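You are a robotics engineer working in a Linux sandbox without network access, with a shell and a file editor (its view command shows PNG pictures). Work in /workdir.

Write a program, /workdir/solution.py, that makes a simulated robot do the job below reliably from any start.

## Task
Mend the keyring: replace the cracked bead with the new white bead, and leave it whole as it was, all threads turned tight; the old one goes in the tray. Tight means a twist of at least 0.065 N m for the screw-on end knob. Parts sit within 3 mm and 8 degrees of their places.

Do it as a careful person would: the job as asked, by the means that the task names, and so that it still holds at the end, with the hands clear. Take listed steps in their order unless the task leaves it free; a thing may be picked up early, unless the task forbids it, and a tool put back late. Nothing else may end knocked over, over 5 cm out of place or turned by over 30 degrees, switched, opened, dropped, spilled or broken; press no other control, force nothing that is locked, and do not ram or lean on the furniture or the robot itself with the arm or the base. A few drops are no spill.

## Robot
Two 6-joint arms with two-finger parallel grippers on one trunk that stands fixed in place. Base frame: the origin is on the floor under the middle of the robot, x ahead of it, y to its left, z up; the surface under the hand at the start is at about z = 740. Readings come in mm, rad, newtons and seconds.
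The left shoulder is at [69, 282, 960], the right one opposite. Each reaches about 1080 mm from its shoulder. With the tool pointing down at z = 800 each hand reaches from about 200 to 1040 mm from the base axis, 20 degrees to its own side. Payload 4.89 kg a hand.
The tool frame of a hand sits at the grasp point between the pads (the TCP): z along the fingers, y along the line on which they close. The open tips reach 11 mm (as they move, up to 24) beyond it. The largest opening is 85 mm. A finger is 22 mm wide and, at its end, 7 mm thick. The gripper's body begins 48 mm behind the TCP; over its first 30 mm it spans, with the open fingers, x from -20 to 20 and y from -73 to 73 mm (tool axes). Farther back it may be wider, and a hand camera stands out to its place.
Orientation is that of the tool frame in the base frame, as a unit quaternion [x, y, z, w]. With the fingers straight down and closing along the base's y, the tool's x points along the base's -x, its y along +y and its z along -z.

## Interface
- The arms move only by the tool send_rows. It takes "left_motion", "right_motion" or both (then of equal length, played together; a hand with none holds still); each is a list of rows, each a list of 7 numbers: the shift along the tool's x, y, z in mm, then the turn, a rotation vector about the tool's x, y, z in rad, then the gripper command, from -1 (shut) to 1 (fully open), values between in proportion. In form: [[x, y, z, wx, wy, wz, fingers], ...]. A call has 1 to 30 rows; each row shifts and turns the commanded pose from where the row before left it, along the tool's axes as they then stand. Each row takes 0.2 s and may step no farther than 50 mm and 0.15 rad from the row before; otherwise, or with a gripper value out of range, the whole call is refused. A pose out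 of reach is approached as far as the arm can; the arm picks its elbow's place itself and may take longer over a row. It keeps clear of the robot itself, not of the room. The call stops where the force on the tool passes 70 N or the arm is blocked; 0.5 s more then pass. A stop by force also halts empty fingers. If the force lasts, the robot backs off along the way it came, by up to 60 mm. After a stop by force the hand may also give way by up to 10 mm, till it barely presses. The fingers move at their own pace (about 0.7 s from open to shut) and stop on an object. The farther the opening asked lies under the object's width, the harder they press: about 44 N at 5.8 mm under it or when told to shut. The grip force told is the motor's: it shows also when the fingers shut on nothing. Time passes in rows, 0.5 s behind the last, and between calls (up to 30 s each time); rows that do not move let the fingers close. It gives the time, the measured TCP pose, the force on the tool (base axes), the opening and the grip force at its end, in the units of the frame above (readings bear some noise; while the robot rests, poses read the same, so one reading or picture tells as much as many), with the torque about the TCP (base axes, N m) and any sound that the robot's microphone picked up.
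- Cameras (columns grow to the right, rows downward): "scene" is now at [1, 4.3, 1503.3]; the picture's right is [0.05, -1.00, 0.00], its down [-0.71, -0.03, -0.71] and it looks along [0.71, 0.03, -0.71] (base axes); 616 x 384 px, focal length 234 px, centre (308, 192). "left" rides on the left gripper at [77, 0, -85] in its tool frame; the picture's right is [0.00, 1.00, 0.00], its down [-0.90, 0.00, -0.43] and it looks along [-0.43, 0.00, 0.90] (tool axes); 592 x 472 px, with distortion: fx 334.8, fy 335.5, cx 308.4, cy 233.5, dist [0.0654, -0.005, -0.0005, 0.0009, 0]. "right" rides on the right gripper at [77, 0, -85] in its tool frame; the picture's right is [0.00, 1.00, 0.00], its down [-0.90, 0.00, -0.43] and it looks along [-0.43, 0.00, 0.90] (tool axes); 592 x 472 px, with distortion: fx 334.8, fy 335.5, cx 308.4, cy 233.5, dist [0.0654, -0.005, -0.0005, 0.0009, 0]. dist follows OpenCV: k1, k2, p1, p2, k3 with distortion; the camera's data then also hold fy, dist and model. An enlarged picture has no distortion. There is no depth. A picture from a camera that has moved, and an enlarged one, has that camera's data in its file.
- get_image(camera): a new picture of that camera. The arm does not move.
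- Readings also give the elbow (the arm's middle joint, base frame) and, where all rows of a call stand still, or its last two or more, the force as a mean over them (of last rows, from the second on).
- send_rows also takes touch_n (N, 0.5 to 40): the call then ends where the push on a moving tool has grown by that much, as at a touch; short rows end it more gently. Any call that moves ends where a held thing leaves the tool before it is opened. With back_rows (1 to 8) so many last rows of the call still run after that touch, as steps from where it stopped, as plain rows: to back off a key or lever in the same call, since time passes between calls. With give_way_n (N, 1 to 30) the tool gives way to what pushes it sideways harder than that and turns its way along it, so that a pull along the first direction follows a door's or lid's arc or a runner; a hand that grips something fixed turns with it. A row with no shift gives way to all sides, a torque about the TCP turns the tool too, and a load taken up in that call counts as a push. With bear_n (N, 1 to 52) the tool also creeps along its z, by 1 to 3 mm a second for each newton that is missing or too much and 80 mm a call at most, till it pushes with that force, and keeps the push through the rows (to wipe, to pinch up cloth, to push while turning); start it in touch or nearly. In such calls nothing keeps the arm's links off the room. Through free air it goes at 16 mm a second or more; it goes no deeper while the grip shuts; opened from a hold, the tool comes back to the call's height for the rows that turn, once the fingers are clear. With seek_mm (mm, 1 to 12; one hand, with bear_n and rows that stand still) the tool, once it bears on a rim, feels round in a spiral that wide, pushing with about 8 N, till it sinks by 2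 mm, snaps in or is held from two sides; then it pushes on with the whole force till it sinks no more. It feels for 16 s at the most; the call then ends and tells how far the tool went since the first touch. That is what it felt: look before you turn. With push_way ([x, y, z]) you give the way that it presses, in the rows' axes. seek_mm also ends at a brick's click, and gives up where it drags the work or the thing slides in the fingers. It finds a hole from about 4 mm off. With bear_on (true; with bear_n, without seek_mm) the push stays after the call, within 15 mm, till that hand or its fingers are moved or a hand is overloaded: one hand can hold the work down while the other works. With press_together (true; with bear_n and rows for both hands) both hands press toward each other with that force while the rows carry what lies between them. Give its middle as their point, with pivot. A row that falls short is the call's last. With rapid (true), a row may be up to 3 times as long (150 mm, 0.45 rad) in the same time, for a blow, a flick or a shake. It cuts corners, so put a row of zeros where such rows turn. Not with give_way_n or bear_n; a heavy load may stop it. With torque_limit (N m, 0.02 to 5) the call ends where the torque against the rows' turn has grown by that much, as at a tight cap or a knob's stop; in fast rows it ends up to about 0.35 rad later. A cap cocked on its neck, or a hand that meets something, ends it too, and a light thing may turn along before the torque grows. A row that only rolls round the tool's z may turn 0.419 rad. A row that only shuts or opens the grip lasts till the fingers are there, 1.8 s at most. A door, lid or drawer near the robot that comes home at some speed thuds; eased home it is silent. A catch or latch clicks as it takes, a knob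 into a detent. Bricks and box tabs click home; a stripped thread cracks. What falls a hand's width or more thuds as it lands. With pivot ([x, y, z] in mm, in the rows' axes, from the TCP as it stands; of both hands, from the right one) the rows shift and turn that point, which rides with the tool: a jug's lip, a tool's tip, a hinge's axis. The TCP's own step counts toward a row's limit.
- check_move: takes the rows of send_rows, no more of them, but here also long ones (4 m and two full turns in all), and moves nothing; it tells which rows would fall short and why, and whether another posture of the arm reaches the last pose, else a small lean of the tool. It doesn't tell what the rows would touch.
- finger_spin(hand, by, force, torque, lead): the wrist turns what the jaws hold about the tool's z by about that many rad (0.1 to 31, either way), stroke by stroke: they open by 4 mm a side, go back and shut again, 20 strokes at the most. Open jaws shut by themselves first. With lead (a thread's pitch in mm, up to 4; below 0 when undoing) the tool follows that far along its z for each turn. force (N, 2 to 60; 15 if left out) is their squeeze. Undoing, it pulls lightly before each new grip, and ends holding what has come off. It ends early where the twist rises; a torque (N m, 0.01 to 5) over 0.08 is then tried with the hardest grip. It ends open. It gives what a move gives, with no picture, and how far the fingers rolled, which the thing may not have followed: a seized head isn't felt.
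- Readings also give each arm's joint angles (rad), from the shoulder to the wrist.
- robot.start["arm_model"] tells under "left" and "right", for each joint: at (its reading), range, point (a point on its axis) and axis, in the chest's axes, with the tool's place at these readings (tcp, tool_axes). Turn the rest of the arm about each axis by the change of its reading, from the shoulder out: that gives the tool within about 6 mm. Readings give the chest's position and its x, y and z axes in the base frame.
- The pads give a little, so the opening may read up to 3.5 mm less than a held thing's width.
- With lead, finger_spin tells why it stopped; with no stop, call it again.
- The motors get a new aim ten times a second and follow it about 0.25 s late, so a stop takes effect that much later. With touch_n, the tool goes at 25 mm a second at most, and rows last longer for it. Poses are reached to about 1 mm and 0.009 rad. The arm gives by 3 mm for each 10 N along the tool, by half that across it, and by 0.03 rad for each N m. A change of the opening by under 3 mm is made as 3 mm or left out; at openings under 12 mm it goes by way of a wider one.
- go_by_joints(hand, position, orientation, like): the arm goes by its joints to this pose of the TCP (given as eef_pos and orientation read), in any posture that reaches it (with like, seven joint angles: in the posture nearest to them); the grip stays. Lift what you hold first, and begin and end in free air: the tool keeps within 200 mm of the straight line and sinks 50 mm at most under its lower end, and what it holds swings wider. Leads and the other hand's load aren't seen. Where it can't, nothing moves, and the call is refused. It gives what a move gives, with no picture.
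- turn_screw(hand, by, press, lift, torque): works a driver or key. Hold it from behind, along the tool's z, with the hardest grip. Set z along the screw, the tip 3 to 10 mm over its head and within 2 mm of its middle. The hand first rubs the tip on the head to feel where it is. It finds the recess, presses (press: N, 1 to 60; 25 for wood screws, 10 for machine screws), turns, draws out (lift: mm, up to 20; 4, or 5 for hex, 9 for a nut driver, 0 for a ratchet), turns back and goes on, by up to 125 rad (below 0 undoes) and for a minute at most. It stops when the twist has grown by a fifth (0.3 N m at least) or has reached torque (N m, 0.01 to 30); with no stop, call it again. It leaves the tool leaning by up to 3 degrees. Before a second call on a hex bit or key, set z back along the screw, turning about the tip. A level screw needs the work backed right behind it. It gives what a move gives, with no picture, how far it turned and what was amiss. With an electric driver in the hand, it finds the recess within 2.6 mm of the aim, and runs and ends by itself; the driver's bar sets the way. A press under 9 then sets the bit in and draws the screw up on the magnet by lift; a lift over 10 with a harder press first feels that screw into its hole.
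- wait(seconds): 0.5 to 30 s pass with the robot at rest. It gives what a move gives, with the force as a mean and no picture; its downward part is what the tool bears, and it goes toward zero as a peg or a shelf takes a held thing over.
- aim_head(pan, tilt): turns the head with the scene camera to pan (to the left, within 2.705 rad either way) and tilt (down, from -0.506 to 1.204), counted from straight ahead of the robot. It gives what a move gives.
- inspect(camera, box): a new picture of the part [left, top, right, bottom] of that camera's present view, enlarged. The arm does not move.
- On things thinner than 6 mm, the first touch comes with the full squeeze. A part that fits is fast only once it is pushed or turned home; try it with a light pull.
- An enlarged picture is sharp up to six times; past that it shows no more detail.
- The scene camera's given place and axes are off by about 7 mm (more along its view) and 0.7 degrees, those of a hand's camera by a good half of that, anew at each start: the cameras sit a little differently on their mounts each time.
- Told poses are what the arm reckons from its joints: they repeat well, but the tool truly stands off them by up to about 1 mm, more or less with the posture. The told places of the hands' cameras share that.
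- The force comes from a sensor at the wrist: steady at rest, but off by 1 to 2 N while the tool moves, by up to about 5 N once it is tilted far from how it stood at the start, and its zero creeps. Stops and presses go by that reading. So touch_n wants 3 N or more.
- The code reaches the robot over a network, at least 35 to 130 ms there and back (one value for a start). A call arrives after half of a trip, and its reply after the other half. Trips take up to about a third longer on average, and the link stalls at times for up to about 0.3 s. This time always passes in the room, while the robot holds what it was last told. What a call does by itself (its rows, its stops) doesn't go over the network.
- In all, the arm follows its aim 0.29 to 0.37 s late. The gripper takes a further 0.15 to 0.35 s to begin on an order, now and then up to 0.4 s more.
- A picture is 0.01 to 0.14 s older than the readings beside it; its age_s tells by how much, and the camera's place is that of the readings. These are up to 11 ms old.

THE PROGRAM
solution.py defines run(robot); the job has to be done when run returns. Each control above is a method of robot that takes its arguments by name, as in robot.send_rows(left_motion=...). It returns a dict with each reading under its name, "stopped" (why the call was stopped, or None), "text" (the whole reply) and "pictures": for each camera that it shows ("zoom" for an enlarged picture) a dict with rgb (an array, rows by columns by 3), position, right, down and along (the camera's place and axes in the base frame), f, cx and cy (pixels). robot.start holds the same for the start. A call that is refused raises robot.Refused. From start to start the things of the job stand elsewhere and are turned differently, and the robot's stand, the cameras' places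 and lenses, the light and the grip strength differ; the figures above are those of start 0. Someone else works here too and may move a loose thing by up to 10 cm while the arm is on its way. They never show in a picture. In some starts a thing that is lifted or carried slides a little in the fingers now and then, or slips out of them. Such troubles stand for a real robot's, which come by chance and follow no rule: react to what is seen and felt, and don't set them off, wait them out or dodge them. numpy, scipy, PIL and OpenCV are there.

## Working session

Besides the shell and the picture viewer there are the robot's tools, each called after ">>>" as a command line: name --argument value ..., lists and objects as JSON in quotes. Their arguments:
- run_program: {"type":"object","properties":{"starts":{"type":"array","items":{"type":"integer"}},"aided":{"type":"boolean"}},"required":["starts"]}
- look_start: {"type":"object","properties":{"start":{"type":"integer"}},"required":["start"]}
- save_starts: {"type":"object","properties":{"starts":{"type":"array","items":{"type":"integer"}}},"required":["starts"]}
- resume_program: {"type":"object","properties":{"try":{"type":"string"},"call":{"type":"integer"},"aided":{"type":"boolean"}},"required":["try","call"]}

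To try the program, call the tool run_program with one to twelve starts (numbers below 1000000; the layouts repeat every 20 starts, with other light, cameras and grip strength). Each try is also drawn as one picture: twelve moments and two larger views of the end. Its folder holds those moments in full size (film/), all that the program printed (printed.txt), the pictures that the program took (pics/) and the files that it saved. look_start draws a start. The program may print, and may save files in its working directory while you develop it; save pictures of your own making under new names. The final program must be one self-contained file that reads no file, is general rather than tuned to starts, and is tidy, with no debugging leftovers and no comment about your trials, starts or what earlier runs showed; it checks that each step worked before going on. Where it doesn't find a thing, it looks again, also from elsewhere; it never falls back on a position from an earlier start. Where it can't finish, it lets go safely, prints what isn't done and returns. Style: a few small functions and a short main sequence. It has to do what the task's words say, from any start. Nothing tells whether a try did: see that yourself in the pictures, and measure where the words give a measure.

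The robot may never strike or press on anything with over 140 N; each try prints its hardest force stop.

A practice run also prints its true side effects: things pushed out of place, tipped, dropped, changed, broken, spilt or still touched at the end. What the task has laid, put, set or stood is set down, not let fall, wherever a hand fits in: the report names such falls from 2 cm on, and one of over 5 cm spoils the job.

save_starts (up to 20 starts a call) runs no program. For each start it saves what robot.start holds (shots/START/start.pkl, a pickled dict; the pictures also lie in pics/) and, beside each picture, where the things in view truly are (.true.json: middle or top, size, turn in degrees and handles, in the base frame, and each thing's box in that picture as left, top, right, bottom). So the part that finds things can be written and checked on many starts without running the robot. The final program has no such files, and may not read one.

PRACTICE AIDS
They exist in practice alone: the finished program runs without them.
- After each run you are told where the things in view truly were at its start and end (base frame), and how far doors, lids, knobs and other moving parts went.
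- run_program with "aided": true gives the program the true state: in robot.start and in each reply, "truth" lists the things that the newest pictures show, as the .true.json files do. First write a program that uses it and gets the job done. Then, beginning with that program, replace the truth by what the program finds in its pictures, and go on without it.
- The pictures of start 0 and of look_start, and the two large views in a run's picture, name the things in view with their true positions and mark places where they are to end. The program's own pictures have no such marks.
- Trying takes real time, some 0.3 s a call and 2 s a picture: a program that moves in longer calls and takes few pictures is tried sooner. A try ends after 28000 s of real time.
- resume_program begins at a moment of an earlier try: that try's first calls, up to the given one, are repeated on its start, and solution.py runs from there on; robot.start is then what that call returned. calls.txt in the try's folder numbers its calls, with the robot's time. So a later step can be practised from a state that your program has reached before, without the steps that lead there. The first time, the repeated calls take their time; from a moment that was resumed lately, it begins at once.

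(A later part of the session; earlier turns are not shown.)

```bash
cd /workdir && cat dev/core.py
```

```text
"""Mend the keyring with one hand: unscrew the knob, stand the upper parts on the board, put the
cracked bead in the tray, thread the white bead and the parts back on, and screw the knob tight.

Lengths are in mm and angles in rad; places are in the base frame unless stated otherwise.
"""
from collections import namedtuple
from contextlib import suppress

import cv2
import numpy as np
from scipy.optimize import least_squares
from scipy.spatial.transform import Rotation

UP = np.array([0.0, 0.0, 1.0])
NO_CLUTTER = np.empty((0, 3))
TABLE_Z = 740  # only for the first look; heights are then measured by sight and touch
FINGER_ENDS = 23.7  # how far the nearly shut fingers reach beyond the TCP
OPEN_GAP = 30
MOST_LEAN = 1.08  # how far the hand can lean back, camera uppermost, with its fingers at the board
YAWS = sorted(np.arange(-5, 6) * 0.3, key=abs)
STROKE = 5.6  # one roll of the wrist from end to end
STROKE_LEAD = 0.45  # how far the knob travels on its thread in one stroke
TIGHT_NM = 0.11  # the twist that the knob must withstand, with a margin over the 0.065 asked for
KNOB_OVER_HOLDER, HOLDER_HEIGHT = 78.5, 32
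TRAY_WIDTH, TRAY_HEIGHT, TRAY_FLOOR = 75, 20, 4

# Fingers, links, body and camera of the hand: middle and half size of each box, in the tool frame.
HAND_BOXES = np.array([[(0, 0, 0), (11, 24, 24)], [(0, 0, -20), (14, 36, 18)], [(0, 0, -40), (20, 52, 24)],
                       [(0, 0, -80), (20, 68, 39)], [(0, 0, -160), (42, 42, 89)], [(73, 0, -95), (32, 23, 32)]])

# Colours as tests on a pixel's blueness, greenness and lightness relative to the board (see tone).
COLOURS = {
    "gold": lambda blue, green, light: (blue < -0.45) & (green > 0.1),
    "blue": lambda blue, green, light: blue > 0.65,
    "white": lambda blue, green, light: (blue > 0.03) & (blue + light / 2 > 0.1) & (abs(green) < 0.1),
    "slate": lambda blue, green, light: (blue > 0.2) & (light < -0.1),
    "pale": lambda blue, green, light: (blue > -0.15) & (green > -0.15),
    "red": lambda blue, green, light: (blue < -0.6) & (green < -0.25),
}


def lathe(rings, sides=32, turn=0.0):
    """Corner points of an upright round solid, given as rings of (radius, height)."""
    t = turn + np.arange(sides) * 2 * np.pi / sides
    return np.vstack([np.c_[r * np.cos(t), r * np.sin(t), np.full(sides, z)] for r, z in rings])


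BEAD_SHAPES = [lathe([(8.3, -8.5), (9.55, -5.5), (9.55, 5.5), (8.3, 8.5)])]
RONDELLE_SHAPES = [lathe([(6.5, -4), (6.85, -2.5), (6.85, 2.5), (6.5, 4)])]
KNOB_SHAPES = [lathe([(6.8, -6.5), (7, -6), (7, 1.5), (5.9, 4.8), (3, 6.5)])]
BICONE_SHAPES = [np.r_[lathe([(4, -9), (9.05, -2.8), (9.05, 2.8), (4, 9)], 8, turn + np.pi / 8),
                       lathe([(6.8, -6.1), (6.8, 6.1)], 8, turn)] for turn in np.arange(8) * np.pi / 32]
TIP_SHAPES = [lathe([(1.25, -4), (1.25, -1.25), (1.05, -0.6), (0.6, -0.15)])]

# seat: height of the part's middle on the bar, from the bar's tip. bite: of its middle over the finger ends.
# tilts: the angles at which it can rest when it has tipped over.
Part = namedtuple("Part", "name colour shapes width height seat bite tilts")
KNOB = Part("end knob", "gold", KNOB_SHAPES, 14, 13, 0.5, 5.0, (1.57, -1.57, 3.14))
BICONE = Part("bicone", "blue", BICONE_SHAPES, 17, 18, -15.0, 6.0, (1.57, 1.0, -1.0))
RONDELLE = Part("rondelle", "gold", RONDELLE_SHAPES, 14, 8, -28.0, 3.0, (1.57,))
CRACKED = Part("cracked bead", "white", BEAD_SHAPES, 19, 17, -40.5, 6.0, (1.57,))
WHITE = CRACKED._replace(name="white bead")


class Setback(Exception):
    """A step did not work as expected."""


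def require(condition, complaint):
    if not condition:
        raise Setback(complaint)


def at_height(place, z):
    return np.array([place[0], place[1], z])


def apart(a, b):
    """Level distance between places."""
    return np.linalg.norm((a - b)[..., :2], axis=-1)


def heading(start, end):
    return np.arctan2(end[1] - start[1], end[0] - start[0])


def hand_down(yaw=0.0, lean=0.0):
    """Tool axes with the fingers down, turned by yaw and pointing away from the camera by lean."""
    return Rotation.from_euler("yz", [-lean, yaw]).as_matrix() @ np.diag([-1.0, 1.0, -1.0])


def resting_poses(part):
    """The ways a part can rest: (tilt, the hand's yaw that has its top toward the camera), and its shapes."""
    poses, shapes = [(0, 0)] * len(part.shapes), list(part.shapes)
    for tilt in part.tilts:
        for yaw in np.arange(-12, 12) * np.pi / 24:
            tipping = Rotation.from_euler("yz", [-tilt, yaw])
            shape = tipping.apply(part.shapes[0])
            poses.append((abs(tilt), heading(tipping.apply(UP), UP)))
            shapes.append(shape - UP * (shape[:, 2].min() + part.height / 2))
    return poses, shapes


def tone(rgb, blur=1.0):
    """Blueness, greenness and lightness on a log scale, so that light and colour cast only add to them."""
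    r, g, b = cv2.split(np.log(cv2.GaussianBlur(np.float32(rgb), (0, 0), blur) + 8))
    return np.dstack([b - r, g - (r + b) / 2, (r + g + b) / 3])


class View:
    """An undistorted picture; mount is the error of the camera's told place and axes."""

    def __init__(self, picture, mount=np.zeros(6)):
        self.picture, self.rgb, self.f = picture, picture["rgb"], picture["f"]
        self.centre = np.array([picture["cx"], picture["cy"]])
        told = np.array([picture["right"], picture["down"], picture["along"]])
        self.origin = picture["position"] + mount[:3] @ told
        self.axes = Rotation.from_rotvec(mount[3:]).as_matrix() @ told

    def project(self, points):
        local = (points - self.origin) @ self.axes.T
        return self.centre + self.f * local[..., :2] / local[..., 2:]

    def on_plane(self, pixels, z):
        rays = (pixels - self.centre) / self.f @ self.axes[:2] + self.axes[2]
        return self.origin + rays * (z - self.origin[2]) / rays[..., 2:]

    def scale(self, place):
        """Pixels per mm at a place."""
        return float(self.f / ((place - self.origin) @ self.axes[2]))

    def mask(self, colour, board_tone):
        return np.uint8(COLOURS[colour](*cv2.split(tone(self.rgb) - board_tone)))

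    def tone_round(self, place, radius):
        """The usual tone on a level circle round a place."""
        ring = self.project(place + lathe([(radius, 0)], 200))
        ring = ring[((ring > 0) & (ring < self.rgb.shape[1::-1])).all(1)].astype(int)
        return np.median(tone(self.rgb)[ring[:, 1], ring[:, 0]], axis=0)

    def patches(self, colour, board_tone, z, least, most):
        """Corners of each level rectangle of a colour whose sides are between least and most."""
        mask = cv2.morphologyEx(self.mask(colour, board_tone), cv2.MORPH_OPEN, np.ones((3, 3)))
        contours = cv2.findContours(mask, cv2.RETR_EXTERNAL, cv2.CHAIN_APPROX_SIMPLE)[0]
        boxes = [cv2.minAreaRect(np.float32(self.on_plane(c[:, 0], z)[:, :2])) for c in contours]
        return [np.c_[cv2.boxPoints(b), np.full(4, z)] for b in boxes if least < min(b[1]) and max(b[1]) < most]

    def past_fingers(self):
        """The pixels of a hand camera's whole view that the fingers leave free."""
        rows, columns = np.indices(self.rgb.shape[:2])
        return rows - self.centre[1] < self.f * np.where(abs(columns - self.centre[0]) < 0.33 * self.f, 0.04, 0.22)

    def blobs(self, colour, board_tone, z):
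        """Places of the small blobs of a colour that stand out from the board."""
        ground = tone(cv2.medianBlur(self.rgb, 71))
        blue, green, light = cv2.split(ground - board_tone)
        on_board = (blue < 0.15) & (abs(green) < 0.15) & (light > -0.9) & self.past_fingers()
        mask = np.float32(self.mask(colour, ground))
        size = 3 * self.scale(self.on_plane(self.centre, z))
        score = (cv2.GaussianBlur(mask, (0, 0), size) - cv2.GaussianBlur(mask, (0, 0), 4 * size)) * on_board
        places = []
        while len(places) < 8 and score.max() > 0.35:
            pixel = cv2.minMaxLoc(score)[3]
            places.append(self.on_plane(np.array(pixel), z))
            cv2.circle(score, pixel, int(4 * size), 0, -1)
        return places

    def clutter(self):
        """The pixels that show anything but a plain surface."""
        detail = np.linalg.norm(tone(self.rgb, 1.2) - tone(self.rgb, 3), axis=2)
        return detail > max(0.03, 5 * np.median(detail[self.past_fingers()]))

    def outline(self, solid, count=64):
        """Evenly spaced pixels on a convex solid's outline, and the outline's direction at each."""
        hull = cv2.convexHull(np.float32(self.project(solid)))[:, 0]
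        sides = np.roll(hull, -1, 0) - hull
        lengths = np.hypot(*sides.T)
        ends = np.cumsum(lengths)
        steps = (np.arange(count) + 0.5) / count * ends[-1]
        k = np.searchsorted(ends, steps)
        along = sides[k] / lengths[k, None]
        return hull[k] + along * (steps - ends[k] + lengths[k])[:, None], along

    def edges(self, scale):
        """Structure tensor of the picture, scaled so that faint and strong edges both peak near 1."""
        dy, dx = np.gradient(tone(self.rgb, max(1.0, 0.22 * scale)) * scale, axis=(0, 1))
        tensor = np.dstack([(dy * dy).sum(2), -2 * (dx * dy).sum(2), (dx * dx).sum(2)])
        power = tensor[..., 0] + tensor[..., 2] + 0.06 ** 2
        crest = cv2.dilate(power, cv2.getStructuringElement(cv2.MORPH_ELLIPSE, (int(scale) | 1,) * 2))
        return tensor / (power ** (5 / 6) * crest ** (1 / 6))[..., None]

    def slide(self, edges, shape, place, reach):
        """Slide a shape's outline over the edges near a place; give the best fit (0 to 1) and its pixel."""
        scale, middle, shift = self.scale(place), self.project(place), np.zeros(2)
        pixels, along = self.outline(shape + place)
        if shape is TIP_SHAPES[0]:  # the bar runs on downward, so only its upper end has an outline
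            foot = self.project(place + UP * shape[:, 2].min())
            upper = (pixels - foot) @ (middle - foot) > 0
            pixels, along = pixels[upper], along[upper]
        weights = along[:, [0, 0, 1]] * along[:, [0, 1, 1]]
        for span, step in ((reach, 0.3), (0.3, 0.04)):
            shifts = shift + scale * np.mgrid[-span:span:step, -span:span:step].reshape(2, -1).T
            samples = cv2.remap(edges, np.float32(shifts[:, None] + pixels), None, cv2.INTER_LINEAR)
            fits = (np.einsum("spk,pk->sp", samples, weights) ** 3).mean(1)
            shift = shifts[fits.argmax()]
        return fits.max(), middle + shift

    def match_each(self, shapes, place, reach):
        edges = self.edges(self.scale(place))
        fits, pixels = zip(*(self.slide(edges, shape, place, reach) for shape in shapes))
        return np.array(fits), pixels

    def match(self, shapes, place, reach):
        """Fit and pixel of whichever shape fits best."""
        fits, pixels = self.match_each(shapes, place, reach)
        return fits.max(), pixels[fits.argmax()]


class Arm:
    """One arm with its gripper and camera. pos and axes are as measured, aim and aim_axes as commanded."""

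    def __init__(self, robot, side):
        self.robot, self.side, self.mount = robot, side, np.zeros(6)
        model, self.camera = robot.start["arm_model"][side], View(robot.start["pictures"][side])
        self.base = robot.start["chest position"] + np.dot(model["point"][0], robot.start["chest axes"])
        self.wrist_sense = np.sign(np.dot(model["axis"][-1], model["tool_axes"][2]))
        self.read(robot.start)
        self.home, self.home_axes = self.aim, self.aim_axes = self.pos, self.axes
        self.opening = OPEN_GAP

    def read(self, reply):
        self.pos = np.array(reply[self.side + "_eef_pos"], float)
        self.axes = Rotation.from_quat(reply[self.side + "_orientation"]).as_matrix()
        self.gap = reply[self.side + "_finger_gap"]
        self.wrist = self.wrist_sense * reply[self.side + "_joint angles"][-1]

    def motion(self, steps):
        return {self.side + "_motion": [[*map(float, step), self.opening / 42.5 - 1] for step in steps]}

    def send(self, steps, **limit):
        """Play the steps; tell whether the limit on force or torque ended them."""
        for first in range(0, len(steps), 30):
            reply = self.robot.send_rows(**self.motion(steps[first:first + 30]), **limit)
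            self.read(reply)
            if reply["stopped"]:
                self.aim, self.aim_axes = self.pos, self.axes
                require(limit and "asked" in reply["stopped"], reply["stopped"])
                return True
        return False

    def steps_to(self, pos, axes, stride, swing=0.14):
        shift, turn = pos - self.aim, Rotation.from_matrix(self.aim_axes.T @ axes).as_rotvec()
        n = int(max(np.linalg.norm(shift) / stride, np.linalg.norm(turn) / swing)) + 1
        return [np.r_[shift @ self.aim_axes @ Rotation.from_rotvec(turn * i / n).as_matrix(), turn] / n
                for i in range(n)]

    def go(self, pos, axes=None, stride=40, **limit):
        axes = self.aim_axes if axes is None else axes
        steps = self.steps_to(pos, axes, stride)
        self.aim, self.aim_axes = pos, axes
        touched = self.send(steps, **limit)
        if np.linalg.norm(self.pos - self.aim) > 6:
            self.aim, self.aim_axes = self.pos, self.axes
            raise Setback("the arm fell short")
        return touched

    def reaches(self, pos, axes):
        """Whether the arm reaches a pose with a little to spare."""
        spare = at_height(pos - self.base, 0) * 10 / apart(pos, self.base)
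        return "short" not in self.robot.check_move(**self.motion(self.steps_to(pos + spare, axes, 4000, 4)))["text"]

    def descend(self, pos):
        """Go down through what should be free air."""
        require(not self.go(pos, stride=5, touch_n=5), "the hand met something on its way down")

    def feel_down(self, z):
        """Creep down to a height; tell whether a touch came first."""
        return self.go(at_height(self.aim, z), stride=0.7, touch_n=3)

    def roll_to(self, wrist, rate=0.4, **limit):
        """Roll the wrist to an angle from the middle of its range, clockwise as seen from above."""
        angle = wrist - self.wrist
        n = int(abs(angle) / rate) + 1
        self.aim_axes = self.aim_axes @ Rotation.from_rotvec(UP * angle).as_matrix()
        return self.send([[0, 0, 0, 0, 0, angle / n]] * n + [np.zeros(6)], **limit)

    def grip(self, opening):
        if opening != self.opening:
            self.opening = opening
            self.send(np.zeros((3, 6)))

    def look(self, place=None, radius=22):
        """The hand camera's whole view, or an enlarged one of a place."""
        height, width = self.camera.rgb.shape[:2]
        box = np.array([0, 0, width, height])
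        if place is not None:
            as_at_start = self.home + self.home_axes @ ((place - self.pos) @ self.axes)
            pixel, half = self.camera.project(as_at_start), max(40, radius * self.camera.scale(as_at_start))
            pixel = np.clip(pixel, half, box[2:] - half)
< truncated lines 301-514 >
...or place in self.other_places(part):
            plain[apart(grid, place) < 24] = 0
        room = cv2.distanceTransform(plain * (apart(grid, self.tip) < 190), cv2.DIST_L2, 5)
        _, labels, stats, _ = cv2.connectedComponentsWithStats(np.uint8(room > 10))
        require(len(stats) > 1, "the board is not in sight")
        board = labels == 1 + stats[1:, cv2.CC_STAT_AREA].argmax()
        self.open_board = grid[board].mean(0)
        room *= board & (apart(grid, self.arm.base) < apart(self.tip, self.arm.base))
        cost = apart(grid, self.open_board) - 8 * np.minimum(room, 27)
        for spot in grid[room > 15][cost[room > 15].argsort()][::7]:
            if all(self.room_for_hand(spot - a[:, 2] * FINGER_ENDS, a) > 12 for a in (axes, hand_down())):
                return spot
        raise Setback("there is no free spot on the board")

    def choose_axes(self, place, grasp, choices, clutter=NO_CLUTTER):
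        """The first tool axes in reach that bring the grasp point to a place with the hand clear."""
        for axes in sorted(choices, key=lambda axes: -min(self.room_for_hand(place - axes @ grasp, axes, clutter), 3)):
            if self.arm.reaches(at_height(place - axes @ grasp, self.tip[2] + 48), axes):
                return axes
        raise Setback("the place is out of reach")

    def hover(self, part, grasp, choices, clutter=NO_CLUTTER):
        """Go over a loose part with the first tool axes that suit; give those axes."""
        axes = self.choose_axes(self.places[part.name], grasp, choices, clutter)
        self.travel(self.places[part.name] - axes @ grasp, axes)
        return axes

    def survey(self, part, grasp, choices):
        """Find a loose part anew, as it may have been moved; give the clutter round it."""
        for search in (part.name not in self.places, True):
            if search:
                self.find_part(part)
            self.hover(part, grasp, choices)
            view = self.arm.look()
            if self.spot_part(part, view, self.places[part.name]):
                clutter = view.on_plane(np.argwhere(view.clutter() & view.past_fingers())[:, ::-1], self.board_z + 8)
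                return clutter[apart(clutter, self.places[part.name]) > 20]
        raise Setback(f"the {part.name} does not stay in sight")

    def examine(self, part):
        """Come down close over a loose part; give the resting pose that fits both a high and a close view."""
        place, (poses, shapes) = self.places[part.name], resting_poses(part)
        high_fits = self.arm.look(place).match_each(shapes, place, 3)[0]
        self.arm.descend(at_height(self.arm.aim, place[2] + 48))
        view = self.arm.look(place)
        fits, pixels = view.match_each(shapes, place, 3)
        best = (fits + high_fits - [0.1 * (tilt > 0) for tilt, _ in poses]).argmax()
        require(fits[best] > 0.5, f"the {part.name} has moved")
        self.places[part.name] = view.on_plane(pixels[best], place[2])
        return poses[best]


class Mender(Bench):
    """The steps of the job."""

    def __init__(self, robot):
        super().__init__(robot)
        self.held = None  # the loose part that the fingers last closed on
        self.grasp = None  # its middle, in the tool frame
        self.upright = None  # the tool axes at which it stands as it stood

    def carrying(self):
        return self.held is not None and self.arm.gap > self.arm.opening + 1.5

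    def release(self):
        self.arm.grip(OPEN_GAP)
        self.held = None

    def close_on(self, part, place, axes):
        self.arm.grip(part.width + 4)
        self.arm.grip(part.width - 4.5)
        require(abs(self.arm.gap - part.width) < 2.5, f"the {part.name} is not between the fingers")
        self.held, self.grasp, self.upright = part, (place - self.arm.pos) @ self.arm.axes * [1, 0, 1], axes

    def check_grasp(self, part):
        """See that the part is still held; give how far it seems to have shifted, in the tool frame."""
        require(self.carrying(), f"the {part.name} slipped from the fingers")
        expected = self.arm.pos + self.arm.axes @ self.grasp
        place = self.arm.sight(part.shapes, expected, 7, 0.35)
        require(place is not None, f"the {part.name} has turned in the fingers")
        return (place - expected) @ self.arm.axes

    def lower(self, place):
        """Lower the held part till it rests; give how far its middle then is over the place."""
        tcp = place - self.arm.aim_axes @ self.grasp
        if not self.arm.go(at_height(tcp, min(tcp[2] + 6, self.arm.aim[2])), stride=5, touch_n=4):
            self.arm.feel_down(tcp[2] - 6)
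        return self.arm.pos[2] - tcp[2]

    def stroke(self, start, end, rise, **how):
        """Take a new hold of the knob and turn it; give the angle at which a torque limit ended it, or None."""
        self.arm.grip(23)
        self.arm.roll_to(start)
        self.arm.grip(0)
        require(abs(self.arm.gap - KNOB.width) < 2.5, "the end knob is not between the fingers")
        self.arm.go(self.arm.aim + UP * rise)
        return abs(self.arm.wrist - start) if self.arm.roll_to(end, **how) else None

    def unscrew(self):
        """Undo the knob till it lifts off while the bicone under it stays down."""
        arm = self.arm
        self.travel(self.tip)
        grasp = UP * (FINGER_ENDS - KNOB.bite)
        arm.descend(self.tip + UP * KNOB.seat + grasp)
        for count in range(1, 15):
            self.stroke(STROKE / 2, -STROKE / 2, 0.4 if count <= 8 else 0)
            if count >= 8:
                arm.go(arm.aim + UP * 14, stride=4)
                if self.bicone_stayed():
                    self.held, self.grasp, self.upright = KNOB, grasp, hand_down()
                    return arm.roll_to(0)
                arm.go(arm.aim - UP * 14, stride=2, touch_n=5)
        raise Setback("the end knob does not come off")

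    def bicone_stayed(self):
        seat = self.tip + UP * BICONE.seat
        view = self.arm.look(seat)
        column, row = view.project(seat + self.arm.axes[:, 0] * 4).astype(int)
        half = int(2 * view.scale(seat))
        return view.mask("blue", self.board_tone)[row - half:row + half, column - half:column + half].mean() > 0.4

    def take(self, part):
        """Take a part off the bar, or from the board if it has got there."""
        self.release()
        if part is not KNOB:
            self.sight_tip()
        place = self.sight_on_bar(part)
        if place is None:
            return self.pick(part)
        if part is KNOB:
            return self.unscrew()
        tcp = place + UP * (FINGER_ENDS - part.bite)
        self.arm.descend(tcp + UP * 5)
        self.arm.feel_down(tcp[2])
        self.close_on(part, place, hand_down())
        self.arm.go(at_height(self.arm.aim, self.tip[2] + 48), stride=6)

    def pick(self, part):
        """Pick a part up from the board, upright."""
        grasp = UP * (FINGER_ENDS - part.bite)
        choices = [hand_down(yaw, lean) for lean in (0, 0.2, 0.4) for yaw in YAWS]
        for _ in range(5):
            clutter = self.survey(part, grasp, choices)
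            axes = self.hover(part, grasp, choices, clutter)
            tilt, yaw = self.examine(part)
            if not tilt:
                return self.grab(part, grasp, axes)
            self.stand_up(part, tilt, yaw, clutter)
        raise Setback(f"the {part.name} does not stand up")

    def grab(self, part, grasp, axes):
        """Feel for the board beside a loose part, and close on the part with the finger ends just clear."""
        arm, place = self.arm, self.places[part.name]
        tcp = place - axes @ grasp
        touch_z = self.board_z + abs(axes[2]) @ [11, 0, FINGER_ENDS]
        arm.descend(at_height(tcp, touch_z + 6))
        require(arm.feel_down(touch_z - 7), "the board is not felt under the fingers")
        arm.go(at_height(tcp, arm.pos[2] + max(0.7, tcp[2] - touch_z)), axes)
        self.close_on(part, place, axes)

    def stand_up(self, part, tilt, yaw, clutter):
        """Set a tipped part on its end; where the hand cannot take it so, only turn its top toward the robot."""
        grasp = np.array([-2.5, 0, FINGER_ENDS - 3])
        most = 0.5 if part is BICONE else 0.2  # parts with broad ends drop the rest of the way by themselves
        square = hand_down(yaw, min(tilt - MOST_LEAN, most))
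        turning = [hand_down(near, lean) for lean in (0, 0.2) for near in sorted(YAWS, key=lambda y: abs(y - yaw))]
        axes = self.hover(part, grasp, [square, *turning] if abs(yaw) < 1.8 else turning, clutter)
        self.grab(part, grasp, axes)
        leaning_back = [hand_down(aside, -MOST_LEAN) for aside in np.linspace(-1.5, -3, 6)]
        self.set_aside(part, leaning_back if axes is square else [hand_down()])
        self.travel(self.tip)

    def set_aside(self, part, choices=()):
        """Set the held part on a free spot of the board, as it stood unless other tool axes are given."""
        place = self.free_spot(part, hand_down() if choices else self.upright) + UP * part.height / 2
        axes = self.choose_axes(place, self.grasp, choices or [self.upright])
        self.places[part.name] = place
        self.travel(place - axes @ self.grasp, axes)
        require(self.carrying(), f"the {part.name} slipped from the fingers")
        require(self.lower(place) < 7, f"something lies under the {part.name}")
        self.release()
        self.arm.go(self.arm.aim + UP * 30, axes, stride=10)

    def empty_hand(self):
        if self.carrying():
            self.set_aside(self.held)
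        self.release()

    def remove(self, part):
        """Take a part off and stand it on the board."""
        if not self.carrying():
            self.take(part)
        self.set_aside(part)
        require(self.identify(part, self.places[part.name]) is not None, f"the {part.name} is not on the board")

    def discard(self, part):
        """Take a part off and set it down in the tray."""
        self.empty_hand()
        self.find_tray()
        if self.tray_holds_bead():
            return
        self.take(part)
        place = self.tray + UP * part.height / 2
        yaws = heading(self.open_board, self.tray) + np.array([0, 0.2, 0.4, -0.2, 0.6, -0.4, -0.6])
        choices = [hand_down(yaw, lean) for lean in np.arange(7) * 0.12 for yaw in yaws]
        axes = self.choose_axes(place, self.grasp, choices)
        self.travel(place - axes @ self.grasp, axes)
        view = self.arm.look(self.tray, 80)
        red = view.on_plane(np.argwhere(view.mask("red", self.board_tone))[:, ::-1], place[2])
        require(len(red) > 500 and np.percentile(apart(red, self.tray), 90) < 0.8 * TRAY_WIDTH, "the tray has moved")
        require(self.carrying(), f"the {part.name} slipped from the fingers")
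        require(self.lower(place) < 10, f"the {part.name} does not reach the tray's floor")
        self.release()
        self.arm.go(self.arm.aim + UP * 80, axes, stride=10)
        require(self.tray_holds_bead(), f"the {part.name} is not in the tray")

    def thread(self, part):
        """Bring the held part's hole over the bar's tip and slide it down to its seat."""
        arm, axes = self.arm, self.upright
        self.sight_tip(axes)
        shift = self.check_grasp(part)
        require(np.linalg.norm(shift) < 3.5, f"the {part.name} has slid in the fingers")
        self.grasp += shift * [0.5, 1, 0]  # along x, one view cannot tell a shift from a change of height
        on_tip = self.tip + UP * part.height / 2 - axes @ self.grasp
        for nudge in ((0, 0, 0), (1.5, 0, 0), (-1.5, 0, 0), (0, 1.5, 0), (0, -1.5, 0), (3, 0, 0), (-3, 0, 0)):
            arm.go(on_tip + nudge + UP * 8, axes, stride=4)
            rest_z = self.tip[2] + part.seat + (3 if part is KNOB else 0)
            arm.feel_down(on_tip[2] - 6)
            if arm.pos[2] < on_tip[2] - (2 if part is KNOB else 5):
                break
        else:
            raise Setback(f"the {part.name} does not go onto the bar")
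        if part is not KNOB:
            require(self.lower(at_height(self.tip + nudge, rest_z)) < 4, f"the {part.name} sticks on the bar")
        self.release()

    def refit(self, part):
        """Fetch a part from the board and put it on the bar."""
        self.empty_hand()
        if self.sight_on_bar(part) is None:
            self.pick(part)
            self.thread(part)
            require(self.sight_on_bar(part) is not None, f"the {part.name} is not at its seat")
        del self.places[part.name]

    def tighten(self):
        """Screw the knob down till a fresh hold meets the full twist almost at once."""
        arm = self.arm
        seat_z = self.tip[2] + KNOB.seat + FINGER_ENDS - KNOB.bite
        self.release()
        self.travel(self.tip)
        arm.descend(at_height(self.tip, seat_z + 3))
        stop = None
        for _ in range(20):
            if stop is None:
                rise = -STROKE_LEAD if arm.aim[2] > seat_z - 0.5 else 0
                stop = self.stroke(-STROKE / 2, STROKE / 2, rise, torque_limit=0.07)
            else:
                stop = self.stroke(-1.1, 1.1, 0, rate=0.08, torque_limit=TIGHT_NM)
                if stop is not None and stop < 0.45:
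                    break
        else:
            raise Setback("the end knob does not come tight")
        arm.grip(OPEN_GAP)
        arm.go(arm.aim + UP * 20, stride=5)
        require(self.sight_on_bar(KNOB) is not None, "the end knob is not at its seat")

    def withdraw(self):
        """Let go of what is held where it is borne, and take the hand clear."""
        with suppress(Setback):
            self.empty_hand()
        if self.carrying():
            self.lower(at_height(self.arm.aim + self.arm.aim_axes @ self.grasp, self.board_z))
        self.release()
        if self.tip is not None:
            next(self.lookouts())


def persist(step, *parts):
    """Do a step, beginning it anew after each setback."""
    for _ in range(4):
        try:
            return step(*parts)
        except Setback as setback:
            print(f"Trying again: {setback}.")
    return step(*parts)


def run(robot):
    mender = Mender(robot)
    to_do = [("find the keyring", mender.find_keyring),
             ("find the white bead", mender.find_part, WHITE),
             *((f"take off the {part.name}", mender.remove, part) for part in (KNOB, BICONE, RONDELLE)),
             ("put the cracked bead in the tray", mender.discard, CRACKED),
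             *((f"put on the {part.name}", mender.refit, part) for part in (WHITE, RONDELLE, BICONE, KNOB)),
             ("tighten the end knob", mender.tighten)]
    try:
        while to_do:
            persist(*to_do[0][1:])
            del to_do[0]
        print("The keyring is mended and the cracked bead is in the tray.")
    except (Setback, robot.Refused) as setback:
        print(f"The job stops, as {setback}. Not done: {', '.join(step[0] for step in to_do)}.")
    mender.withdraw()
```

```bash
cd /workdir && ls && ls dev && cat dev/debug.py dev/inject.py dev/show.sh
```

```text
dev
pics
runs
shots
solution.py
start0
base.py
core.py
core_v1.py
core_v2.py
debug.py
e1.py
e2.py
e3.py
e4.py
e5.py
e6.py
e7.py
fix.pkl
inject.py
lg.py
mont.py
pp.py
quiet.py
sheet.py
show.sh
stat.py
t_b.py
t_cal.py
t_col.py
t_k.py
t_m.py
t_prof.py
t_s.py
t_tip.py
t_tray.py
t_up.py
t_v.py
t_w.py
v2.py
vis.py


# ---------------- dev logging ----------------
import contextlib, traceback, pickle, functools
np.set_printoptions(suppress=True, precision=2, linewidth=200)
_S = dict(depth=0, t=0, truth=None, log=[], stack=[], n=0)
def _f(x):
    if isinstance(x, Part): return x.name
    if isinstance(x, np.ndarray): return str(x.round(2)) if x.size <= 6 else f'<{np.arctan2(-x[0, 1], x[1, 1]):.2f},{np.arccos(min(1, -x[2, 2])):.2f}>' if x.shape == (3, 3) else '.'
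    if isinstance(x, (float, np.floating)): return f'{x:.2f}'
    if isinstance(x, tuple): return '(' + ','.join(map(_f, x)) + ')'
    if isinstance(x, list):
        for k, v in globals().items():
            if v is x: return k
        return f'[{len(x)}]'
    if isinstance(x, View): return 'view'
    return str(x)
def _wrap(cls, name, post=None):
    fn = getattr(cls, name)
    @functools.wraps(fn)
    def w(self, *a, **k):
        _S['depth'] += 1; _S['stack'].append(name + ''.join(':' + x.name for x in a if isinstance(x, Part))); out = '!'
        try:
            out = fn(self, *a, **k); return out
        finally:
            _S['depth'] -= 1; _S['stack'].pop()
            print(' ' * _S['depth'] + f"{name}({','.join(map(_f, a))}) -> {_f(out)}", f"t={_S['t']} #{_S['n']}", post(self, a) if post else '')
    setattr(cls, name, w)
_NAMES = {'end knob': 'screw', 'bicone': 'large', 'rondelle': 'gold', 'white bead': 'white', 'cracked bead': 'crack', 'bar': 'keyring bar'}
def _true(m, name):
    c = [t for t in _S['truth'] or [] if t['name'].startswith(_NAMES[name]) and 'centre' in t]
    if not c: return ''
    t = min(c, key=lambda t: np.linalg.norm(t['centre'] - m.arm.pos))
    return f"TRUE {t['centre']} yaw {t['yaw']} tilt {t['tilt']}"
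def _state(m, a):
    names = [x.name for x in a if isinstance(x, Part)] or ['bar']
    return f"pos {m.arm.pos} res {m.arm.pos - m.arm.aim} gap {m.arm.gap} tip {_f(m.tip)} grasp {_f(getattr(m, 'grasp', None))} " + _true(m, names[0])
for _c in (Bench, Mender):
    for _n, _v in list(vars(_c).items()):
        if callable(_v) and _n not in ('__init__', 'travel', 'stow', 'lookouts', 'calibrate', 'stroke', 'room_for_hand', 'carrying', 'release', 'empty_hand'): _wrap(_c, _n, _state)
_wrap(Bench, 'calibrate', lambda m, a: f"tip {m.tip} mount {m.arm.mount[:3]} {np.degrees(m.arm.mount[3:])} miss " + str(np.ravel([(View(p, m.arm.mount).project(m.tip + UP * .5) - px) / View(p).scale(m.tip) for p, px in a[0]])))
_wrap(Mender, 'stroke', lambda m, a: f"M {_S['M']} " + _state(m, [KNOB]))
_wrap(Arm, 'grip', lambda s, a: f"gap {s.gap} F {_S['F']} M {_S['M']}")
_wrap(View, 'match'); _wrap(View, 'blobs')
_wrap(Arm, 'feel_down', lambda s, a: f"pos {s.pos} F {_S['F']}")
class _Robot:
    def __init__(s, r): s._r = r; s.start = r.start; s.Refused = r.Refused
    def __getattr__(s, name):
        def call(**k):
            r = getattr(s._r, name)(**k); _S['n'] += 1
            _S['t'] = r.get('t', _S['t']); _S['truth'] = r.get('truth')
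            if name == 'send_rows': _S['F'], _S['M'] = [r[('left' if 'left_motion' in k else 'right') + w] for w in ('_force', '_torque')]
            if name == 'send_rows' and ('sound' in r['text'].lower() or 'heard' in r['text'].lower() or (r['stopped'] and 'asked' not in r['stopped'])): print('The call', _S['n'], r['stopped'], [l for l in r['text'].splitlines() if 'sound' in l.lower() or 'heard' in l.lower()])
            if name == 'inspect':
                p = dict(r['pictures']['zoom']); p['rgb'] = None
                _S['log'].append(dict(tag='/'.join(_S['stack']), n=_S['n'], pic=p, truth=r.get('truth')))
            return r
        return call
_run = run
def run(robot):
    with open('out.txt', 'w', buffering=1) as f, contextlib.redirect_stdout(f):
        try: _run(_Robot(robot))
        except Exception: traceback.print_exc(file=f)
    pickle.dump(_S['log'], open('log.pkl', 'wb'))
    print(''.join(l[:130].rstrip() + '\n' for l in open('out.txt') if l.startswith(('Tr', 'The')) or 'Error' in l)[-600:])


# ---------------- fault injection: topple parked parts, let parts slip ----------------
def _topple(m, part, tilt, rng):
    grasp = np.array([-2.5 * (part is not RONDELLE), 0, FINGER_ENDS - 3])
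    top = [hand_down(y) for y in YAWS]
    clutter = m.survey(part, grasp, top); m.hover(part, grasp, top, clutter); m.examine(part)
    lean = min(tilt - MOST_LEAN, 0.5 if part is BICONE else 0.1 if part is RONDELLE else 0.2)
    axes = m.hover(part, grasp, [hand_down(y + 0.39, lean) for y in (0, -0.785, .785, -1.57)], clutter)
    m.grab(part, grasp, axes)
    m.set_aside(part, [hand_down(aside, -MOST_LEAN) for aside in np.linspace(-1.5, -3, 6)])
    a = m.arm.aim_axes; yaw = np.arctan2(-a[0, 1], a[1, 1]) + np.pi
    m.travel(m.tip)
    clutter = m.survey(part, grasp, top)
    axes = m.hover(part, grasp, [hand_down(yaw)], clutter); m.grab(part, grasp, axes)
    m.upright = hand_down(rng.choice([-1, 1]) * rng.uniform(0, 2.4)); m.set_aside(part)
    m.travel(m.tip)
def _rng(m):
    if 'rng' not in _S: _S['rng'] = np.random.default_rng(int(abs(m.arms[0].home.sum() * 10 + m.arms[0].camera.f * 10)))
    return _S['rng']
_discard = Mender.discard
def _inject(m, part):
    _discard(m, part)
    if TOPPLE and not hasattr(m, 'injected'):
        m.injected = True; rng = _rng(m)
        for part, tilt in ((BICONE, rng.choice([1.0, 1.57])), ((KNOB, WHITE, RONDELLE)[rng.integers(3)], 1.57)):
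            try: _topple(m, part, tilt, rng); print('The topple', part.name, tilt)
            except Setback as e: print('The topple failed', e); m.empty_hand()
Mender.discard = _inject
def _slip(m, part):
    if _rng(m).random() < SLIP and _S.setdefault('slips', 0) < 3:
        _S['slips'] += 1; opening = m.arm.opening
        m.arm.go(at_height(m.arm.aim + _rng(m).normal(0, 1.5, 3), min(m.arm.aim[2] + 38, m.tip[2] + 48)))
        m.arm.opening = 30; m.arm.send([[*_rng(m).normal(0, 4, 2), 0, 0, _rng(m).uniform(-.14, .14), 0]] * 4); m.arm.grip(opening)
        m.arm.aim, m.arm.aim_axes = m.arm.pos, m.arm.axes
        print('The slip', part.name, m.arm.pos, _true(m, part.name))
        raise Setback('injected')
_take, _thread = Mender.take, Mender.thread
Mender.take = lambda m, part: (_take(m, part), _slip(m, part))
Mender.thread = lambda m, part: (_slip(m, part), _thread(m, part))
#!/bin/bash
# show.sh RUN FROM TO [extra exclude]
grep -v "match(\|blobs(\|grip(\|sight_\|spot_part\|survey(\|choose_axes\|pick(\|refit(\|grab(\|${4:-zzzz}" /workdir/runs/$1/out.txt | awk -v a=$2 -v b=$3 '{n=0; if (match($0,/#[0-9]+/)) n=substr($0,RSTART+1,RLENGTH-1)+0; if(n) m=n; if(m>=a&&m<=b) print}' | sed 's/res \[[^]]*\] //; s/tip \[[^]]*\] //; s/grasp \[[^]]*\] //; s/TRUE \[[0-9. ,]*805.0\].*//; s/  */ /g' | cut -c1-190
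```

```bash
cd /workdir && sed -n 298,520p dev/core.py
```

```text
            pixel, half = self.camera.project(as_at_start), max(40, radius * self.camera.scale(as_at_start))
            pixel = np.clip(pixel, half, box[2:] - half)
            box = np.r_[pixel - half, pixel + half]
        reply = self.robot.inspect(camera=self.side, box=[int(edge) for edge in box])
        return View(reply["pictures"]["zoom"], self.mount)

    def sight(self, shapes, place, reach, least=0.5):
        """Where a shape is seen near a place and at its height, or None."""
        view = self.look(place)
        fit, pixel = view.match(shapes, place, reach)
        return view.on_plane(pixel, place[2]) if fit > least else None


class Bench:
    """What is known of the things on the board, and the ways to look for them."""

    def __init__(self, robot):
        self.robot = robot
        self.arms = [Arm(robot, "right"), Arm(robot, "left")]
        self.places = {}  # where each loose part was last seen
        self.tip = self.holder = self.tray = self.board_z = self.board_tone = self.open_board = None

    def travel(self, place, axes=hand_down(), over_tip=48):
        """Go over a place, above everything on the board."""
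        z = self.tip[2] + over_tip
        if self.arm.aim[2] < z - 1:
            self.arm.go(at_height(self.arm.aim, min(z, self.tip[2] + 48)), stride=15)
        self.arm.go(at_height(place, z), axes)

    def stow(self, arm):
        arm.go(at_height(arm.aim, max(arm.aim[2], TABLE_Z + 320)))
        arm.go(arm.base + [440, 0, 170], hand_down())

    def lookouts(self):
        """Bring the camera to three high places in turn, which together overlook the board."""
        back = at_height(self.arm.base - self.tip, 0) / apart(self.arm.base, self.tip)
        self.travel(self.tip + 130 * back, over_tip=185)
        for wrist in (-1.5, 0, 1.5):
            self.arm.roll_to(wrist)
            yield

    def spot_holder(self, view, near):
        """Take the holder, and from it the bar, from a view if it shows there."""
        patches = view.patches("slate", self.board_tone, self.board_z + HOLDER_HEIGHT, 42, 120)
        patches = [corners for corners in patches if apart(corners.mean(0), near) < 200]
        if patches:
            self.holder = min(patches, key=lambda corners: apart(corners.mean(0), near))
            self.tip = self.holder.mean(0) + UP * (KNOB_OVER_HOLDER - KNOB.seat)
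        return bool(patches)

    def spot_from_head(self):
        """Find the red tray with the head camera, and the holder beside it."""
        self.board_z = TABLE_Z
        height, width = self.robot.start["pictures"]["scene"]["rgb"].shape[:2]
        whole = np.array([0, 0, width, height])
        for pan in (0, 0.6, -0.6):
            self.robot.aim_head(pan=pan, tilt=0.8)
            view = View(self.robot.inspect(camera="scene", box=whole.tolist())["pictures"]["zoom"])
            for corners in view.patches("red", 0, TABLE_Z + TRAY_HEIGHT, 45, 110):
                tray = corners.mean(0)
                pixel, half = view.project(tray), 240 * view.scale(tray)
                box = np.clip(np.r_[pixel - half, pixel + half], 0, whole[[2, 3, 2, 3]]).astype(int)
                near = View(self.robot.inspect(camera="scene", box=box.tolist())["pictures"]["zoom"])
                self.board_tone = near.tone_round(at_height(tray, TABLE_Z), 60)
                if self.spot_holder(near, tray):
                    return
        raise Setback("the tray and the keyring's holder are not in sight")

    def find_holder(self):
        for _ in self.lookouts():
            view = self.arm.look()
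            self.board_tone = view.tone_round(at_height(self.tip, self.board_z), 80)
            if self.spot_holder(view, self.tip):
                return
        raise Setback("the keyring's holder is not in sight")

    def sight_knob(self, sightings, reach):
        """Add the knob's pixel to the sightings; several sizes are tried, as its distance is still unsure."""
        knob = self.tip + UP * KNOB.seat
        view = self.arm.look(knob, 30)
        fit, pixel = view.match([KNOB_SHAPES[0] * size for size in np.linspace(0.88, 1.16, 15)], knob, reach)
        if fit > 0.55:
            sightings.append((view.picture, pixel))

    def calibrate(self, sightings, height_spread):
        """Solve for the knob's place and the camera's mounting error from all sightings of the knob."""
        guess = np.r_[self.tip + UP * KNOB.seat, np.zeros(6)]
        spread = np.array([50, 50, height_spread, 3, 3, 5, 0.008, 0.008, 0.008])

        def misses(x):
            views = [(View(picture, x[3:]), pixel) for picture, pixel in sightings]
            return np.ravel([(view.project(x[:3]) - pixel) / view.scale(x[:3]) for view, pixel in views])

        require(len(sightings) >= 2, "the end knob is not in sight")
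        x = least_squares(lambda x: np.r_[misses(x) / 0.2, (x - guess) / spread], guess, x_scale=spread).x
        require(abs(misses(x)).max() < 1.5, "the sightings of the end knob disagree")
        self.tip, self.arm.mount = x[:3] - UP * KNOB.seat, x[3:]

    def find_keyring(self):
        """Choose the arm that reaches the keyring, and measure the keyring's place with that arm."""
        for arm in self.arms:
            self.stow(arm)
        self.spot_from_head()
        for self.arm in self.arms:
            self.find_holder()
            sightings = []
            for _ in self.lookouts():
                self.sight_knob(sightings, 20)
            self.calibrate(sightings, 10)
            if self.arm.reaches(self.tip + UP * 55, hand_down()):
                return self.measure_keyring(sightings)
            self.stow(self.arm)
        raise Setback("the keyring is out of reach")

    def measure_keyring(self, sightings):
        """Sight the knob from all round, and touch its top."""
        arm = self.arm
        self.travel(self.tip, over_tip=55)
        for wrist in (2.4, 0.8, -0.8, -2.4):
            arm.roll_to(wrist)
            self.sight_knob(sightings, 10)
        require(len(sightings) >= 6, "the end knob is not seen from all sides")
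        self.calibrate(sightings, 10)
        arm.roll_to(0)
        arm.grip(0)
        touch_over_tip = KNOB.seat + KNOB.height / 2 + FINGER_ENDS
        arm.descend(self.tip + UP * (touch_over_tip + 12))
        require(arm.feel_down(arm.aim[2] - 24), "the end knob is not felt where it is seen")
        self.tip[2] = arm.pos[2] - touch_over_tip
        self.calibrate(sightings, 0.01)
        self.board_z = self.tip[2] + KNOB.seat - KNOB_OVER_HOLDER - HOLDER_HEIGHT
        self.holder += at_height(self.tip, self.board_z + HOLDER_HEIGHT) - self.holder.mean(0)
        self.travel(self.tip)
        arm.grip(OPEN_GAP)

    def sight_tip(self, axes=hand_down()):
        """Hover over the bare bar and measure its tip anew, as the bar has play in its slot."""
        self.travel(self.tip - at_height(axes[:, 2] * FINGER_ENDS, 0), axes)
        tip = self.arm.sight(TIP_SHAPES, self.tip, 4, 0.55)
        if tip is None:
            self.find_holder()
            self.travel(self.tip, axes, over_tip=60)
            tip = self.arm.sight(TIP_SHAPES, self.tip, 8, 0.55)
        require(tip is not None, "the bar's tip is not in sight")
        self.tip = tip

    def sight_on_bar(self, part):
        """Where the part is if it sits uppermost at its seat on the bar, or None."""
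        self.travel(self.tip)
        seat = self.tip + UP * part.seat
        place = self.arm.sight(part.shapes, seat, 5, 0.55)
        return place if place is not None and apart(place, seat) < 3.5 else None

    def identify(self, part, place):
        """The part's exact place if its shape and colour show on the board near this place, or None."""
        view = self.arm.look(place)
        fit, pixel = view.match(resting_poses(part)[1], place, 8)
        rival = view.match(KNOB_SHAPES + RONDELLE_SHAPES + BEAD_SHAPES, place, 8)[0]
        place = view.on_plane(pixel, place[2])
        coloured = COLOURS[part.colour](*view.tone_round(place, 5) - view.tone_round(place, 17))
        return place if coloured and fit >= max(0.5, rival) else None

    def other_places(self, part):
        return [place for name, place in self.places.items() if name != part.name]

    def spot_part(self, part, view, *guesses):
        """Look for a part at the guesses and at the blobs in a view; tell whether it was found."""
        last = self.places.get(part.name, self.tip)
        blobs = view.blobs(part.colour, self.board_tone, self.board_z + part.height / 2)
        keyring = view.on_plane(view.project(np.linspace(self.holder.mean(0), self.tip, 20)), self.board_z)
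        others = np.vstack([keyring, *self.other_places(part)])
        for blob in sorted([*guesses, *blobs], key=lambda blob: apart(blob, last)):
            if apart(others, blob).min() > 12 and (self.tray is None or apart(blob, self.tray) > TRAY_WIDTH / 2):
                place = self.identify(part, blob)
                if place is not None:
                    self.places[part.name] = place
                    return True
        return False

    def find_part(self, part):
        found = any(self.spot_part(part, self.arm.look()) for _ in self.lookouts())
        require(found, f"the {part.name} is not in sight")

    def find_tray(self):
        for _ in self.lookouts():
            rim_z = self.board_z + TRAY_HEIGHT
            for corners in self.arm.look().patches("red", self.board_tone, rim_z, TRAY_WIDTH - 10, TRAY_WIDTH + 20):
                self.tray = at_height(corners.mean(0), self.board_z + TRAY_FLOOR)
                return
        raise Setback("the tray is not in sight")

    def tray_holds_bead(self):
        """Whether a pale patch as large as a bead shows inside the tray's red."""
        view = self.arm.look(self.tray, 60)
        contours = cv2.findContours(view.mask("red", self.board_tone), cv2.RETR_EXTERNAL, cv2.CHAIN_APPROX_SIMPLE)[0]
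        require(contours, "the tray is not in sight")
        inside = cv2.fillPoly(np.zeros(view.rgb.shape[:2], np.uint8), [max(contours, key=cv2.contourArea)], 1)
        return (inside & view.mask("pale", self.board_tone)).sum() / view.scale(self.tray) ** 2 > 120

    def room_for_hand(self, tcp, axes, clutter=NO_CLUTTER):
        """Least distance from the hand in this pose to the holder, the keyring, the leaflet's side and clutter."""
        rim = np.linspace(self.holder, np.roll(self.holder, 1, 0), 20).reshape(-1, 3)
        keyring = self.tip + lathe([(10, -depth) for depth in range(0, 80, 8)], 8)
        fence = at_height(self.tip, self.board_z) + np.mgrid[-250:250:20, 140:200:20, 0:120:20].reshape(3, -1).T
        local = (np.r_[rim, keyring, fence, clutter] - tcp) @ axes
        return min((abs(local - middle) - half).max(1).min() for middle, half in HAND_BOXES)

    def free_spot(self, part, axes):
        """A plain spot on the board that is in reach and has room for the open hand."""
        self.travel(self.tip)
        view = self.arm.look()
        grid = at_height(self.tip, self.board_z) + np.mgrid[-200:200, -200:200, 0:1].T[0]
        plain = np.uint8(~view.clutter() & view.past_fingers())
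        plain = cv2.remap(plain, np.float32(view.project(grid)), None, cv2.INTER_NEAREST)
        for place in self.other_places(part):
            plain[apart(grid, place) < 24] = 0
        room = cv2.distanceTransform(plain * (apart(grid, self.tip) < 190), cv2.DIST_L2, 5)
        _, labels, stats, _ = cv2.connectedComponentsWithStats(np.uint8(room > 10))
        require(len(stats) > 1, "the board is not in sight")
        board = labels == 1 + stats[1:, cv2.CC_STAT_AREA].argmax()
        self.open_board = grid[board].mean(0)
        room *= board & (apart(grid, self.arm.base) < apart(self.tip, self.arm.base))
```

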